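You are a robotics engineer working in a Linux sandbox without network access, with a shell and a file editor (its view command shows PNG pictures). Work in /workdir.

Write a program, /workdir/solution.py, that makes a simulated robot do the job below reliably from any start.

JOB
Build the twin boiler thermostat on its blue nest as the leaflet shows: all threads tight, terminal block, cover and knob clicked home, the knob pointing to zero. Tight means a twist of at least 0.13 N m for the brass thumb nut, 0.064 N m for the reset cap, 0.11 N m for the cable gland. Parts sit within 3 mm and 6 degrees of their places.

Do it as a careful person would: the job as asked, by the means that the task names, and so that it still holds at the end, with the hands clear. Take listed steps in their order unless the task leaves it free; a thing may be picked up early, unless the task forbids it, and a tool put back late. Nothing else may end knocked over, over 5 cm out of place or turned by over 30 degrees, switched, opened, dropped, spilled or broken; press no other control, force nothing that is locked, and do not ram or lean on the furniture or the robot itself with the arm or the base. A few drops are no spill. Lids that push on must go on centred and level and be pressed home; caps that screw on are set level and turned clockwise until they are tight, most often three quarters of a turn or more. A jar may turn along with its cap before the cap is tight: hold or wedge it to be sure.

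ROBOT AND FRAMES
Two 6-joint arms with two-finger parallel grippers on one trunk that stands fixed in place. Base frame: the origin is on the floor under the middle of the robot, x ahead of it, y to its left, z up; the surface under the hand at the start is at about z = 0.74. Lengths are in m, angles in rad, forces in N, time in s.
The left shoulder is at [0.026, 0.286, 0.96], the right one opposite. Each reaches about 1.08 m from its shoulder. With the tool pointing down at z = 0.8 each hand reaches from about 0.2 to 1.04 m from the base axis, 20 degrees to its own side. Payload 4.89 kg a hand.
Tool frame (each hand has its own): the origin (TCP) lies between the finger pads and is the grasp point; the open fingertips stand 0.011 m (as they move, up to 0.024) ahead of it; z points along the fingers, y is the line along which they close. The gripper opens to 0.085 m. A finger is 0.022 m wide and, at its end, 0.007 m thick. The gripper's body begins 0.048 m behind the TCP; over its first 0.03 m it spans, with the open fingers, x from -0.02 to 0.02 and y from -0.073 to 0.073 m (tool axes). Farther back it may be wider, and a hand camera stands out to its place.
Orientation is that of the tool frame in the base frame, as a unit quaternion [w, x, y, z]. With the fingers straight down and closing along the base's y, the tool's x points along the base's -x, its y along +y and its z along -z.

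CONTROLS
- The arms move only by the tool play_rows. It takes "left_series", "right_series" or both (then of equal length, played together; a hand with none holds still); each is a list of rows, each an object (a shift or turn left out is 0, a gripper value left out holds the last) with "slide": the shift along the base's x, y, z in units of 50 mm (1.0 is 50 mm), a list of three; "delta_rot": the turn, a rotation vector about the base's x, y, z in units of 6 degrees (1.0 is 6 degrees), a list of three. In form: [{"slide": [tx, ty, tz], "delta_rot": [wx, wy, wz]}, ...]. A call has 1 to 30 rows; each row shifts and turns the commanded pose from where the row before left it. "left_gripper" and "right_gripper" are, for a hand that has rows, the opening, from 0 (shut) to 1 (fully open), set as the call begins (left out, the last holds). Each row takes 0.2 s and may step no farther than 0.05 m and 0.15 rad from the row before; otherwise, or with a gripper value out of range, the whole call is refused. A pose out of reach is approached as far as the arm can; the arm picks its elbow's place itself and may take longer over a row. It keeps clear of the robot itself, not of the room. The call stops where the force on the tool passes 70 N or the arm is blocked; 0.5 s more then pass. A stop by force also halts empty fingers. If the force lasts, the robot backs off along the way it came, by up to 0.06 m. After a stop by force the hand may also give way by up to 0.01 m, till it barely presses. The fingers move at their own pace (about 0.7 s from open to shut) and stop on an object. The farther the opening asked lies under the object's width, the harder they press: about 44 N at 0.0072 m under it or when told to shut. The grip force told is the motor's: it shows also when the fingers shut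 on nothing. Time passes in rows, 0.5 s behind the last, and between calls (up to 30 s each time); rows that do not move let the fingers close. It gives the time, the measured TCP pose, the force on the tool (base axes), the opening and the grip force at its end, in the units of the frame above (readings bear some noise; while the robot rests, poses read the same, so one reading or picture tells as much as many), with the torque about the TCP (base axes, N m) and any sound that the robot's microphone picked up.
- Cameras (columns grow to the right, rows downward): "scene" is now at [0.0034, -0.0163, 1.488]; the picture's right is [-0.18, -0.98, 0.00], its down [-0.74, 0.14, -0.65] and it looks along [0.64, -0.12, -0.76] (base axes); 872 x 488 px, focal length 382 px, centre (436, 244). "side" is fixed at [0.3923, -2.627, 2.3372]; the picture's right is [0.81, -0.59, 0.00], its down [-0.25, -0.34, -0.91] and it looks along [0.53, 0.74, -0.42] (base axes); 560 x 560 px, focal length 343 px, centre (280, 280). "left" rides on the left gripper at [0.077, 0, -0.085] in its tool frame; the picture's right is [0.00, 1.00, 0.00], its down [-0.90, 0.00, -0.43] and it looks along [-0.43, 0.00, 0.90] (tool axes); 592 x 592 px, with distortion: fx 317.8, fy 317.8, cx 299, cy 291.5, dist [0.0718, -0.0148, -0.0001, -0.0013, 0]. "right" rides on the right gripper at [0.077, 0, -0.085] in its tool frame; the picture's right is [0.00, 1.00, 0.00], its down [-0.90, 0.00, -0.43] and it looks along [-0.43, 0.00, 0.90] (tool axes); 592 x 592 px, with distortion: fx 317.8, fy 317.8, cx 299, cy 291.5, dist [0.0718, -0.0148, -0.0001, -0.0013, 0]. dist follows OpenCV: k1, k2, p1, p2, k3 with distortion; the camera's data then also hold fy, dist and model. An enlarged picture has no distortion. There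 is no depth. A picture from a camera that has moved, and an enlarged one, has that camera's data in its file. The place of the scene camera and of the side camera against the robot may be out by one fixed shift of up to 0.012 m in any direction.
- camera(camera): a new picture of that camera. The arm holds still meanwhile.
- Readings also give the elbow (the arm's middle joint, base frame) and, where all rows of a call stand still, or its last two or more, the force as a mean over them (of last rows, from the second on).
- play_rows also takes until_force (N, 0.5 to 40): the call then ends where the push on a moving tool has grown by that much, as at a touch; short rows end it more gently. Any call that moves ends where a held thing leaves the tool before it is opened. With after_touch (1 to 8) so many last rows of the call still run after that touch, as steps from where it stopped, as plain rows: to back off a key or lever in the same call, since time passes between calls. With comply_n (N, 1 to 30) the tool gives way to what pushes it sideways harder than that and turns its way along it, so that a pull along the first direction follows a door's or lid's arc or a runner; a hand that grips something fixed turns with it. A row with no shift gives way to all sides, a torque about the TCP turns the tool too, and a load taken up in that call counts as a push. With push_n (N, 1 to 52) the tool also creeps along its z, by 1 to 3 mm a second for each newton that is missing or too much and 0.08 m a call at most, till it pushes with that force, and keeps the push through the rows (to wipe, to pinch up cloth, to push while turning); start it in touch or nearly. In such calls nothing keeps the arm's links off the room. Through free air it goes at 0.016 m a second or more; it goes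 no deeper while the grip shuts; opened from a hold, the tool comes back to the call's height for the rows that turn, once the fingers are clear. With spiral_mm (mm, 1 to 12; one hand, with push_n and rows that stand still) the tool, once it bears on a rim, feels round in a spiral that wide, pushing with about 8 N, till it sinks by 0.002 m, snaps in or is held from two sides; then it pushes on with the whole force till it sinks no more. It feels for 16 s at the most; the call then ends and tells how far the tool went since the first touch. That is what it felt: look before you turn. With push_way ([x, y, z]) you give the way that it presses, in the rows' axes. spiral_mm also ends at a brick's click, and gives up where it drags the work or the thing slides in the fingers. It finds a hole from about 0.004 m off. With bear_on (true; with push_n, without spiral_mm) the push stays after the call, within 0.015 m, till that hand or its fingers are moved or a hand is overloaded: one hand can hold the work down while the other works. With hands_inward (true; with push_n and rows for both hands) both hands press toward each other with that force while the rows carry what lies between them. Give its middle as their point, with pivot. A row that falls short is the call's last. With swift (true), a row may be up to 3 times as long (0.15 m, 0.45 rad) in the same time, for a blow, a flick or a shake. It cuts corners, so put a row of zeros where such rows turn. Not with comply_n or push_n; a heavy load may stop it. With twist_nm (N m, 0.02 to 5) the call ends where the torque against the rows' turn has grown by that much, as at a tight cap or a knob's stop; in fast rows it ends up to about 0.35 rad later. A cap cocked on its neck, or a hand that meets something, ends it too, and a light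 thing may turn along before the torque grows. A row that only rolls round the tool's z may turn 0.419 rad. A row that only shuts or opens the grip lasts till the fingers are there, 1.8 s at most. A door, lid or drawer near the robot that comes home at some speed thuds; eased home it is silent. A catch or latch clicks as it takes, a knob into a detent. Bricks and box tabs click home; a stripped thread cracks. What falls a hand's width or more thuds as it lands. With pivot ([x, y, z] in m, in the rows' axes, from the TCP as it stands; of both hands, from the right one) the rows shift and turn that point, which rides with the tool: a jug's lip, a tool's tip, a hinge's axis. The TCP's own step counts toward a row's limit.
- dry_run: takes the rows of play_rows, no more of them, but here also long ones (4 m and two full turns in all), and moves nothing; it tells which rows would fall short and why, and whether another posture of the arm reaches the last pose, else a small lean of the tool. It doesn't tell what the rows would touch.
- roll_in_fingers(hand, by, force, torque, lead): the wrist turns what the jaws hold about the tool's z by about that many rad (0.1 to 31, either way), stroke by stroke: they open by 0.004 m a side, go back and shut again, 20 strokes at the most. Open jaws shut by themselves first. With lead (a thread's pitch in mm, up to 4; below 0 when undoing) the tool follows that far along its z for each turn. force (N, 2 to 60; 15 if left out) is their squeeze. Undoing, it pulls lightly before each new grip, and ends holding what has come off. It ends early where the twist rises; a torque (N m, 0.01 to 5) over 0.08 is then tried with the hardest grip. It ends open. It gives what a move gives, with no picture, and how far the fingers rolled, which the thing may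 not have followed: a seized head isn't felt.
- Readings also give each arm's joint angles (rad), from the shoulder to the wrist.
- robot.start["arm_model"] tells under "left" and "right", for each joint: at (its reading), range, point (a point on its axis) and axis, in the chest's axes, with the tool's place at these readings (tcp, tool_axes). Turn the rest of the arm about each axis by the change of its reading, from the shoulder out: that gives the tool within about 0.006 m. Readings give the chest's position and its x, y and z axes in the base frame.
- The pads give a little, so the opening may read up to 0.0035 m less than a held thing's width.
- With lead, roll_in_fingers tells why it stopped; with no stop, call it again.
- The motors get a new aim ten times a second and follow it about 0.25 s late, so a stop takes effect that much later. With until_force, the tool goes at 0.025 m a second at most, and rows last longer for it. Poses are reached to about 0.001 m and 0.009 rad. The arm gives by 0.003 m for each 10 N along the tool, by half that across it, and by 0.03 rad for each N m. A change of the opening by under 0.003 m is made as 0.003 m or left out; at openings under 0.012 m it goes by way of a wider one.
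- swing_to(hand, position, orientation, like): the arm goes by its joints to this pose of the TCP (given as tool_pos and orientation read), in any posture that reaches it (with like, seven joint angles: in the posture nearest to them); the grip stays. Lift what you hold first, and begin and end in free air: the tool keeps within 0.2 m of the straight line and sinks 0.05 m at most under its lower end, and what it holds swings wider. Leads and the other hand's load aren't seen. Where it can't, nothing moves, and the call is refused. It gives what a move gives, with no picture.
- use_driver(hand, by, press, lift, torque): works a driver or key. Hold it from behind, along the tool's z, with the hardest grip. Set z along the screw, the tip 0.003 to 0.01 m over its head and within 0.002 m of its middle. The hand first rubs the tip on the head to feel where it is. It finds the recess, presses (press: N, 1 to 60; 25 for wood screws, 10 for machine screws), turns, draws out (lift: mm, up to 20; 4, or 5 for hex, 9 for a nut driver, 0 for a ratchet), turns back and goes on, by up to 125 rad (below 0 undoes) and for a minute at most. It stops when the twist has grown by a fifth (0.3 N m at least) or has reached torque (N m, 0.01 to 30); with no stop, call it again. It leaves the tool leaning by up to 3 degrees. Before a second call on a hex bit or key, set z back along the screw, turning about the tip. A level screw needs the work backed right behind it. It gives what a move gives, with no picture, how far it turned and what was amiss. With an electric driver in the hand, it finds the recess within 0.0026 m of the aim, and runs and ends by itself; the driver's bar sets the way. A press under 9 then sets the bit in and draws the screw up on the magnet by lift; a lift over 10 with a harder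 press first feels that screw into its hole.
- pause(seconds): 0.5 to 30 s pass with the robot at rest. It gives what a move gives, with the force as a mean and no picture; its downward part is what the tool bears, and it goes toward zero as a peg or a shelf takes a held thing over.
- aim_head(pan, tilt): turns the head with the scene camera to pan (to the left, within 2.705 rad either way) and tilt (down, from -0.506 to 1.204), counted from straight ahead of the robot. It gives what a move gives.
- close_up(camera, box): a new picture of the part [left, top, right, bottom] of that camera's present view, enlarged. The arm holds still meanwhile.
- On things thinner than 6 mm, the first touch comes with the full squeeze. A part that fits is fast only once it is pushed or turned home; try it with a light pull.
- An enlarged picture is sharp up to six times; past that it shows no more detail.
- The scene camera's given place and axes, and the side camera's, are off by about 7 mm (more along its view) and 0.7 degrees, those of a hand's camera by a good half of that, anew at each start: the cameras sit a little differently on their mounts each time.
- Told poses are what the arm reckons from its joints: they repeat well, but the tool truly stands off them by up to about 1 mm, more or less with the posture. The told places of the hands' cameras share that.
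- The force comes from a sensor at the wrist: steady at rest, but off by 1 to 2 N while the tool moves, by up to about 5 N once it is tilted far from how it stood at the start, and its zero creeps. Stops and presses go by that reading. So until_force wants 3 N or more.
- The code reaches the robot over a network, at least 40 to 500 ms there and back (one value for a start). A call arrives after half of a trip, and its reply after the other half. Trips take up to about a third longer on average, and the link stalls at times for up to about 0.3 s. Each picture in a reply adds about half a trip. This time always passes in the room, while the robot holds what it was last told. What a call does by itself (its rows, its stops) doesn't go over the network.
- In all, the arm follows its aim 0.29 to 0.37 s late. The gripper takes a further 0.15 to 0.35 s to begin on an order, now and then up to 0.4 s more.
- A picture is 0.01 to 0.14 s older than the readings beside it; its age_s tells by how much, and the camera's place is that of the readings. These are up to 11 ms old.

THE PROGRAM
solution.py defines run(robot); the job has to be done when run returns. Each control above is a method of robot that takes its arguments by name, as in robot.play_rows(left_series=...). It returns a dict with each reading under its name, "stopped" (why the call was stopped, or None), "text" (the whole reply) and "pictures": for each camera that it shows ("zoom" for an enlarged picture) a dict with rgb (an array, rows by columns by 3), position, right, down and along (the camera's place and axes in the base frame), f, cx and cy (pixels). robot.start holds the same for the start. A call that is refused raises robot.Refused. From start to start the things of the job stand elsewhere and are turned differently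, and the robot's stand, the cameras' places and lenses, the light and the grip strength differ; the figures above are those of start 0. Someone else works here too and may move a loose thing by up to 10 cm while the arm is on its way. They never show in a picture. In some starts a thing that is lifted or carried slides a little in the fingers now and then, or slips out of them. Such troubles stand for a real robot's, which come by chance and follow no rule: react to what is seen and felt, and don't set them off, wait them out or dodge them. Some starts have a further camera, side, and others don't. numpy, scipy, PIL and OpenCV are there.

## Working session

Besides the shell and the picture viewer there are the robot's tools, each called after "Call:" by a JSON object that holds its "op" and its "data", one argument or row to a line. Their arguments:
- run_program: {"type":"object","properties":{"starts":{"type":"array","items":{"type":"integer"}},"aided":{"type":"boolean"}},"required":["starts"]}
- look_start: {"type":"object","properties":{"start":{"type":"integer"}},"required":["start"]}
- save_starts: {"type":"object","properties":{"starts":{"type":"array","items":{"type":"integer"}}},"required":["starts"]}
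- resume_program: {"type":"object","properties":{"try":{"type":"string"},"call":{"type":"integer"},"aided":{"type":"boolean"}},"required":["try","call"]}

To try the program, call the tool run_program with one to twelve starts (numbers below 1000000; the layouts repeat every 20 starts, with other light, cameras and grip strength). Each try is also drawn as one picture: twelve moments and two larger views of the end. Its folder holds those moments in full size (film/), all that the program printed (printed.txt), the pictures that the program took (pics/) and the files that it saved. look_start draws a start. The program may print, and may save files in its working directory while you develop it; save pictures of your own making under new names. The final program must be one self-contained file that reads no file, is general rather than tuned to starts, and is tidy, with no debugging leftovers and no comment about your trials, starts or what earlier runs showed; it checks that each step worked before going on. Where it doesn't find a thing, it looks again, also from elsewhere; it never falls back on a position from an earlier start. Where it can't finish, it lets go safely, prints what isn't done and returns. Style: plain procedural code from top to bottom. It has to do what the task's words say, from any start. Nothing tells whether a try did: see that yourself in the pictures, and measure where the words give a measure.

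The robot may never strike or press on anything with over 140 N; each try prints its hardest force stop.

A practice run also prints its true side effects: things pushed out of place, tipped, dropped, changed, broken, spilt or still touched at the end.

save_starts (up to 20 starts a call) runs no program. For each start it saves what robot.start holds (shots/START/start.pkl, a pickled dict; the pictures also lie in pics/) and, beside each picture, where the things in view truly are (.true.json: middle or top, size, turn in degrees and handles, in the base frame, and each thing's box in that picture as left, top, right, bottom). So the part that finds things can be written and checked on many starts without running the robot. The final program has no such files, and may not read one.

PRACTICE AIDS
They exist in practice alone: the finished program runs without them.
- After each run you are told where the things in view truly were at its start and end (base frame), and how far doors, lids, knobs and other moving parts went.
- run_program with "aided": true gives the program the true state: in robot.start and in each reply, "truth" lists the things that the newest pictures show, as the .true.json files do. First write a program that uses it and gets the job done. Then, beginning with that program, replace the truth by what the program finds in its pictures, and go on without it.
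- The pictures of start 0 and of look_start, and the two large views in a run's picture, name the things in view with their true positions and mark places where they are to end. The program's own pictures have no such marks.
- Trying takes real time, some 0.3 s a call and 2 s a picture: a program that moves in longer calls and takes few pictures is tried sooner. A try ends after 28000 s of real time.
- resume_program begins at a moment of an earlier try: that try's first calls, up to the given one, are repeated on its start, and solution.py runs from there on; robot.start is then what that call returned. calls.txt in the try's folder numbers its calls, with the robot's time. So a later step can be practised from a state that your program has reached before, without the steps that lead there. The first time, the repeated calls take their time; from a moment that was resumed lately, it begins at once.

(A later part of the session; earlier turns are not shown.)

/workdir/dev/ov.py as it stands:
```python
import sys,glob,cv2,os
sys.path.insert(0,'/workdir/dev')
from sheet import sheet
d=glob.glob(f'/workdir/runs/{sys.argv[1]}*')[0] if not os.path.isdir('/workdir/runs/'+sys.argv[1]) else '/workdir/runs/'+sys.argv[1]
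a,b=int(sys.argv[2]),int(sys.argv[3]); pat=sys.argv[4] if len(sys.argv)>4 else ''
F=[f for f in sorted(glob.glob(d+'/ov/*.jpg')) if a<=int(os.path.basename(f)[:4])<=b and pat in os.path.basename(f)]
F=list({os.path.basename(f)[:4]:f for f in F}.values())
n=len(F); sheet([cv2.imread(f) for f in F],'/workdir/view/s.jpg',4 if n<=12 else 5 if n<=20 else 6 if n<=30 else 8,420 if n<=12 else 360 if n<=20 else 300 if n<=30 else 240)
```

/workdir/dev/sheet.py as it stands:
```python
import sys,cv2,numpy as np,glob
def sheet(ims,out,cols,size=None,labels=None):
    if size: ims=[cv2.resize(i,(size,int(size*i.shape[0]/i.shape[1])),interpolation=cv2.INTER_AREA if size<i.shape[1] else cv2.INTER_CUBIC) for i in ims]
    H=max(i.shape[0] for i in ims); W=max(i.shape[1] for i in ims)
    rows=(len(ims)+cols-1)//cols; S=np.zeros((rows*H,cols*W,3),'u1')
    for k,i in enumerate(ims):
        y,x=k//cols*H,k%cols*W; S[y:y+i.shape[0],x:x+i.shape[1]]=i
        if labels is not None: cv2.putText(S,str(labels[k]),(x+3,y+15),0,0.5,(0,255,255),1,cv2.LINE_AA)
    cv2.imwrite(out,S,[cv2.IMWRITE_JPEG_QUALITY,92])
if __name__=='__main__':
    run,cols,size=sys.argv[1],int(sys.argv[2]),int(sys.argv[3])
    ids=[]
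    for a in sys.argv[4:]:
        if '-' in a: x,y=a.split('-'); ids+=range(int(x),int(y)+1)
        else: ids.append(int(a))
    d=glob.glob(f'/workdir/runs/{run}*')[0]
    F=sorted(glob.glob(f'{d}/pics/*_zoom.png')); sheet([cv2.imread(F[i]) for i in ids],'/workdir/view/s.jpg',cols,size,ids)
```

View /workdir/view/s.jpg

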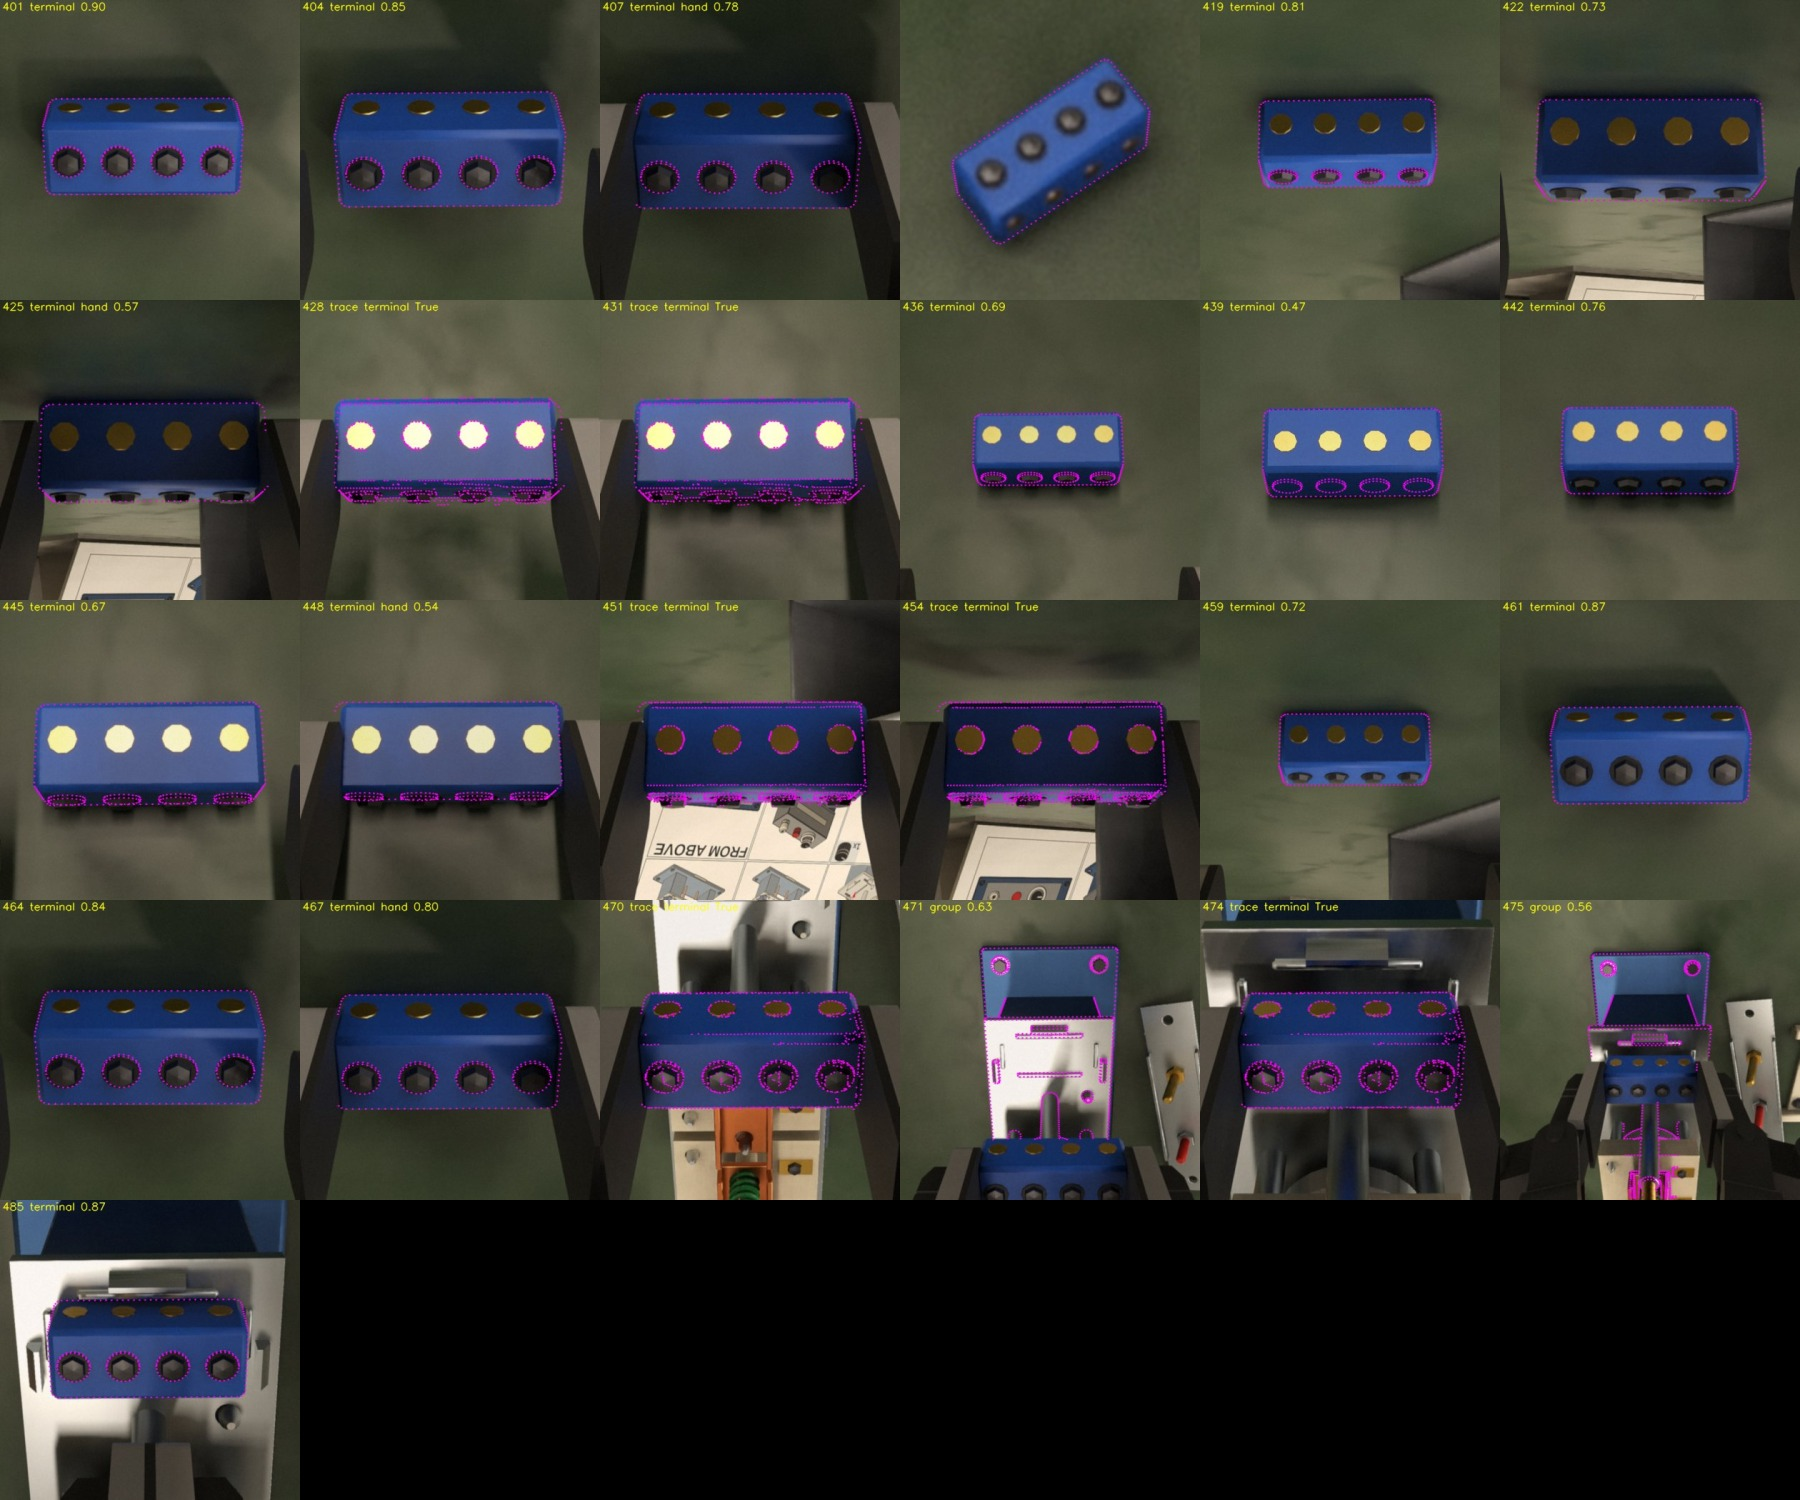

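```bash
cd /workdir; sed -n 60,175p src/10_geometry.py; sed -n 225,376p src/50_find.py
```

```text
def aligning(a, b):
    """The least rotation that takes direction a to direction b."""
    axis = np.cross(a, b)
    if np.linalg.norm(axis) < 1e-9:
        axis = np.cross(a, [0.6, 0.8, 0.0]) if abs(unit(a)[2]) > 0.5 else np.cross(a, UP)
    return turn(unit(axis) * angle(a, b))


# ---------------------------------------------------------------- shapes
# A shape is a union of stacks; a stack is a pile of convex polygons (given in mm).


def stack(rings, colour, solid=True):
    return SimpleNamespace(rings=np.array(rings, float) * MM, colour=colour, solid=solid)


def box(x0, x1, y0, y1, z0, z1, colour, bevel=0.0):
    def ring(z, inset):
        a, b, c, d = x0 + inset, x1 - inset, y0 + inset, y1 - inset
        if not bevel:
            return [(a, c, z), (b, c, z), (b, d, z), (a, d, z)]
        e = bevel - 0.6 * inset
        return [(a, c + e, z), (a + e, c, z), (b - e, c, z), (b, c + e, z),
                (b, d - e, z), (b - e, d, z), (a + e, d, z), (a, d - e, z)]
    levels = [(z0, bevel), (z0 + bevel, 0), (z1 - bevel, 0), (z1, bevel)] if bevel else [(z0, 0), (z1, 0)]
    return stack([ring(*level) for level in levels], colour)


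def lathe(x, y, profile, colour, sides=None, solid=True):
    """A turned body from (radius, height) pairs; with sides, a prism with its corners at that radius."""
    n = sides or (12 if max(r for r, _ in profile) < 4.9 else 24)
    grow = 1.0 if sides else 1.0 + (np.pi / n) ** 2 / 4
    steps = np.arange(n) * 2 * np.pi / n
    return stack([[(x + grow * r * np.cos(a), y + grow * r * np.sin(a), z) for a in steps] for r, z in profile],
                 colour, solid)


def rod(x, y, radius, z0, z1, colour, sides=None):
    return lathe(x, y, [(radius, z0), (radius, z1)], colour, sides)


def bore(x, y, radius, z0, z1):
    return lathe(x, y, [(radius, z0), (radius, z1)], None, solid=False)


def stack_normals(rings):
    following = np.roll(rings, -1, axis=1)
    return unit(np.cross(following[1:] - rings[:-1], rings[1:] - following[:-1]))


def stack_edges(part):
    """Ends of each edge and the normals of the two faces that meet in it."""
    rings, sides = part.rings, stack_normals(part.rings) * (1 if part.solid else -1)
    cap = np.tile(UP, (1, rings.shape[1], 1))
    faces = np.concatenate([-cap, sides, cap])
    edges = np.stack([rings, np.roll(rings, -1, axis=1), faces[:-1], faces[1:]], axis=2).reshape(-1, 4, 3)
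    if not part.solid:
        return edges
    ribs = np.stack([rings[:-1], rings[1:], np.roll(sides, 1, axis=1), sides], axis=2).reshape(-1, 4, 3)
    return np.concatenate([edges, ribs])


def stack_slabs(part):
    """The stack's convex layers as (bounding planes, corners, colour)."""
    slabs = []
    for low, high, normals in zip(part.rings, part.rings[1:], stack_normals(part.rings)):
        if high[0, 2] - low[0, 2] > 0.05 * MM:
            planes = np.tile([0.0, 0.0, 1.0, -high[0, 2]], (26, 1))
            planes[1] = [0.0, 0.0, -1.0, low[0, 2]]
            planes[2:2 + len(low)] = np.column_stack([normals, -np.sum(normals * low, axis=1)])
            slabs.append((planes, np.concatenate([low, high]), part.colour))
    return slabs


def stack_skin(part, step, rng):
    """Points strewn evenly over the stack's surface, with their normals."""
    rings = np.concatenate([np.broadcast_to(part.rings[:1].mean(axis=1), part.rings[:1].shape), part.rings,
                            np.broadcast_to(part.rings[-1:].mean(axis=1), part.rings[:1].shape)])
    following = np.roll(rings, -1, axis=1)
    corners = np.concatenate([np.stack([rings[:-1], following[:-1], following[1:]], axis=2),
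                              np.stack([rings[:-1], following[1:], rings[1:]], axis=2)]).reshape(-1, 3, 3)
    normals = np.cross(corners[:, 1] - corners[:, 0], corners[:, 2] - corners[:, 0])
    area = np.cumsum(np.linalg.norm(normals, axis=1) / 2)
    count = int(area[-1] / step ** 2) + 1
    chosen = np.searchsorted(area, (np.arange(count) + 0.5) * area[-1] / count)
    return np.einsum('nk,nkj->nj', rng.dirichlet([1, 1, 1], count), corners[chosen]), unit(normals[chosen])


def shape(step, *parts, crease=0.6):
    """Edge samples, surface samples and convex layers of a model, sampled every step millimetres.
    An edge counts as sharp where the cosine between its faces' normals is under crease."""
    step *= MM
    edges = np.concatenate([stack_edges(part) for part in parts])
    length = np.linalg.norm(edges[:, 1] - edges[:, 0], axis=1)
    count = np.ceil(length / step + 1e-6).astype(int)
    index = np.repeat(np.arange(len(edges)), count)
    share = np.concatenate([(np.arange(n) + 0.5) / n for n in count])[:, None]
    planes, slabs, paints = zip(*[slab for part in parts if part.solid for slab in stack_slabs(part)])
    corners = np.concatenate(slabs)
    model = SimpleNamespace(
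        step=step, index=index, share=share, low=corners.min(axis=0), high=corners.max(axis=0),
        points=edges[index, 0] * (1 - share) + edges[index, 1] * share,
        tangents=unit(edges[index, 1] - edges[index, 0]), faces=edges[index, 2:], weights=(length / count / step)[index],
        sharp=np.sum(edges[index, 2] * edges[index, 3], axis=1) < crease,
        planes=np.array(planes), slabs=slabs, paints=paints, corners=corners, templates={},
        centres=np.array([c.mean(axis=0) for c in slabs]),
        radii=np.array([np.linalg.norm(c - c.mean(axis=0), axis=1).max() for c in slabs]))
    model.middle = (model.low + model.high) / 2
    model.radius = np.linalg.norm(corners - model.middle, axis=1).max()
    rng = np.random.default_rng(0)
    skins = [(*stack_skin(part, step, rng), part.colour) for part in parts if part.solid]
    skin, normals = np.concatenate([s[0] for s in skins]), np.concatenate([s[1] for s in skins])
    colours = np.concatenate([[s[2]] * len(s[0]) for s in skins])
    keep = clearance(model, skin + 0.2 * MM * normals, MM) > 0
    for part in parts:
    """Places over a part of the bench where the pictures agree on this colour."""
    pitch, layer = max(3 * MM, size / 4), COLOURS.index(colour)
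    columns, rows = ((high - low) / pitch).astype(int) + 1
    votes = np.zeros((len(heights), rows, columns, 2), np.float32)
    for view in views:
        taken = taken_maps(view)
        shown = cv2.dilate(colour_maps(view.whole)[layer] * (1 - taken[layer]) / np.float32(100), np.ones((3, 3)))
        layers = np.dstack([shown, np.maximum(1 - 0.8 * taken.max(axis=0), shown)]).astype(np.float32)
        lens = np.array([[view.f, 0, view.centre[0]], [0, view.f, view.centre[1]], [0, 0, 2]])
        for vote, height in zip(votes, heights):
            plane = (inverse(eye_pose(view)) @ cell.nest @ frame(pos=(*low, height)))[:3, [0, 1, 3]] * [pitch, pitch, 1]
            vote += cv2.warpPerspective(layers, lens @ plane, (columns, rows), flags=cv2.INTER_LINEAR | cv2.WARP_INVERSE_MAP)
    agreed = votes[..., 0] / (votes[..., 1] + 0.1 + 0.05 * min(len(views), 10))
    agreed = np.array([cv2.GaussianBlur(level, (0, 0), size / pitch / 3) for level in agreed])
    levels, j, i = np.nonzero(agreed > max(0.2, 0.4 * agreed.max()))
    places, strength = np.column_stack([low[0] + i * pitch, low[1] + j * pitch, heights[levels]]), agreed[levels, j, i]
    spots = []
    while len(places) and len(spots) < np.clip(0.25 / size, 6, 24):
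        spots.append(places[strength.argmax()])
        distance = np.linalg.norm(places - spots[-1], axis=1)
        keep = distance > max(6 * MM, size * 0.6)
        places, strength = places[keep], (strength * np.where(distance < 20 * MM + size, 0.88, 1))[keep]
    return apply(cell.nest, np.reshape(spots, (-1, 3)))


def orientations(kind, anyhow):
    """Ways in which a part of this kind is likely to lie; with anyhow, all ways."""
    model, tilts = kind.model, np.radians(np.arange(0, 181, 3))
    gap = np.clip(model.radius / 7, 3.5 * MM, 12 * MM) * (1.5 if anyhow else 1)
    ups = np.column_stack([np.sin(tilts), 0 * tilts, np.cos(tilts)]) if kind.round else spread_directions(2000)
    leans = np.arccos(np.clip((ups @ kind.rests.T).max(axis=1), -1, 1))
    ups = np.concatenate([kind.rests, ups[np.argsort(leans)][:np.sum(anyhow | (leans < kind.lean))]])
    rots, chosen = np.array([aligning(up, UP) for up in ups]), []
    while len(rots):
        chosen.append(rots[0])
        moves = (rots - rots[0]) @ (model.corners - model.middle)[::len(model.corners) // 60 + 1].T
        rots = rots[np.linalg.norm(moves, axis=1).max(axis=1) > gap]
    spins = np.array([turn(UP * yaw) for yaw in np.linspace(0, 2 * np.pi, round(2 * np.pi * model.radius / gap), endpoint=False)])
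    return np.concatenate([spins[:1 if kind.round and abs(rot[2, 2]) > 0.999 else None] @ rot for rot in chosen])


def apart(kind, a, b):
    """The farthest that a corner of the part's box lies from itself between two poses, turns that change nothing aside."""
    corners = np.array([kind.model.low, kind.model.high, kind.model.middle + [0, 0, kind.model.radius / 2]])
    corners, turns = (corners * [0, 0, 1], kind.turns[:1]) if kind.round else (corners, kind.turns)
    return min(np.linalg.norm(apply(a @ turned, corners) - apply(b, corners), axis=1).max() for turned in turns)


def gap_to(model, pose, things):
    """How far the model is from the nearest of these things, up to 5 mm; below zero, how deep it reaches into one."""
    points = apply(pose, model.cloud[::len(model.cloud) // 300 + 1])
    return min(clearance(other, apply(inverse(place), points), 5 * MM).min() for other, place in things)


def overlap(model, pose, things):
    """How deep the model reaches into the bench or any of these things."""
    return max(cell.table - apply(pose, model.corners)[:, 2].min(), -gap_to(model, pose, things))


def marked_poses(kind, mark, views, low, high, known, anyhow):
    """Poses that put a mark of the part on the spots that have its colour (or, with none, anywhere), the likeliest first."""
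    model, (colour, size, marks) = kind.model, mark
    rots = orientations(kind, anyhow)
    rots, marks = np.repeat(rots, len(marks), axis=0), np.tile(marks, (len(rots), 1))
    drops = dot(rots[:, 2], marks) - np.min(rots[:, 2] @ model.corners.T, axis=1)
    skyline = skylines(known, model.radius)[0] - cell.table if anyhow else np.zeros(GRID_SIZE)
    rises, step = np.minimum(skyline, 0.16) + 0.016, np.clip(size / 5, 2.5 * MM, 5 * MM)
    x, y = np.meshgrid(np.arange(low[0], high[0], 9 * MM), np.arange(low[1], high[1], 9 * MM))
    region = apply(cell.nest, np.column_stack([x.ravel(), y.ravel(), 0 * x.ravel()]))
    if colour:
        heights = np.arange(max(drops.min() - size / 4, 2 * MM), drops.max() + rises[grid_index(region)].max(), max(4 * MM, size / 2))
        spots = colour_spots(views, colour, size, heights, low, high)
        shifts = square_of_shifts(max(size / 3, step), step, (-step, 0, step))
    else:
        spots = region + (drops[0] + rises[grid_index(region)][:, None] - 0.016) * UP
        spots = np.unique(np.concatenate([spots, region + drops[0] * UP]), axis=0)
        rots, drops, shifts = rots[:1], drops[:1], square_of_shifts(3 * MM, 3 * MM, (0, 3 * MM))
    for other, place in known:
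        spots = spots[clearance(other, apply(inverse(place), spots), MM) > -MM]
    air = spots[:, None, 2] - cell.table - drops
    i, j = np.nonzero((air > -6 * MM - size / 2) & (air < rises[grid_index(spots)][:, None]))
    poses = np.tile(np.eye(4, dtype=np.float32), (len(i), 1, 1))
    poses[:, :3, :3] = rots.astype(np.float32)[j]
    poses[:, :3, 3] = spots[i] - dot(rots, marks[:, None])[j] - np.minimum(air[i, j, None], 0) * UP
    if len(poses) * len(shifts) > 25000 * (1 + 7 * anyhow):
        slack = max(2.2 * step, anyhow * model.radius / 9)
        poses = ranked(model, poses, views, slack, stride=3)[:25000 * (1 + 7 * anyhow) // len(shifts)]
    return ranked(model, poses, views, step, shifts) if len(poses) else poses


def candidates(kind, views, low, high, known, anyhow):
    """Poses in which a part of this kind may lie on a part of the bench, the likeliest first."""
    if not anyhow:
        return marked_poses(kind, kind.marks[0], views, low, high, known, False)
    step = np.clip(kind.model.radius / 8, 2 * MM, 8 * MM)
    poses = np.concatenate([distinct(kind, marked_poses(kind, mark, views, low, high, known, True), 2 * step, 100) for mark in kind.marks])
    return climbed(kind.model, poses, views, step) if len(poses) else poses


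def views_of(model, pose, views, count=7):
    """The pictures that show most of a thing."""
    shares = np.array([share_in_view(view, model, pose) for view in views])
    return [views[i] for i in np.argsort(-shares, kind='stable')[:count] if shares[i] > 0.25]


def known_already(kind, pose, known):
    return any(model is kind.model and apart(kind, pose, place) < 5 * MM for model, place in known)


def judged(kind, pose, views, known, reach, sunk=4 * MM, air=np.inf):
    """The pose fitted to the pictures, and how well they bear it out.
    The score is zero if they don't, if it is sunk into other things, or if it has more air than that around it."""
    near = views_of(kind.model, pose, views)
    pose, edges = fit_pose(kind.model, pose, near, reach, [0.005] * 3 + [0.15] * 3, known)
    pose = flipped(kind, pose, UPSIDE_DOWN * (kind.name in REVERSIBLE and pose[2, 2] < 0))
    colours = colour_score(kind, pose, near, known)
    likely = edges > 0.15 and (colours > 0.2 or edges > 0.6) and overlap(kind.model, pose, known) < sunk \
        and overlap(kind.model, pose, [thing for thing in known if thing[0] is not LEAFLET]) > -air
    return SimpleNamespace(pose=pose, edges=edges, colours=colours,
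                           score=(edges + 0.5 * colours) * (likely and not known_already(kind, pose, known)))


def flipped(kind, pose, flip):
    """The pose with the part turned about its own middle."""
    return pose @ frame(turn(flip), kind.model.middle - turn(flip) @ kind.model.middle)


def polished(kind, fit, views, known, air):
    """The best of a fit, of its close neighbours and of the same turned end for end."""
    model, step, fits = kind.model, np.clip(kind.model.radius / 15, MM, 3 * MM), [fit]
    wobbles = [np.zeros(3), *(sign * 2.5 * step / model.radius * axis for axis in np.eye(3) for sign in (-1, 1))]
    for flip in kind.flips:
        poses = [flipped(kind, flipped(kind, fit.pose, flip), wobble) for wobble in wobbles]
        shifts = square_of_shifts(3 * step, step, step * np.arange(-2, 3))
        pose = ranked(model, poses, views_of(model, fit.pose, views), step, shifts)[0]
        fits.append(judged(kind, pose, views, known, 2 * step, air=air))
    return max(fits, key=lambda other: other.score)


def search(kind, views, low, high, known, anyhow=False):
    """The fit of a part of this kind that lies on a part of the bench and isn't among the known things, or None."""
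    fits, air = [], 4 * MM if anyhow else np.inf
    poses = candidates(kind, [unexplained(view, known) for view in views], low, high, known, anyhow)[:1000]
    for pose in distinct(kind, poses, (0.3 if anyhow else 0.5) * kind.model.radius, 30 if anyhow else 10):
        fits.append(judged(kind, pose, views, known, np.clip(kind.model.radius / 6, 3 * MM, 8 * MM), air=air))
        if len(fits) >= 4 + 6 * anyhow and any(fit.score and fit.edges > 0.4 + 0.1 * anyhow for fit in fits):
            break
    best = max(fits, key=lambda fit: fit.score, default=None)
    if best and best.score:
        best = polished(kind, best, views, known, air)
        return best if best.edges > 0.33 else None
    return None
```

```bash
cd /workdir; python3 dev/ov.py 023_start75 1050 1141 knob
```

```text
(no output)
```

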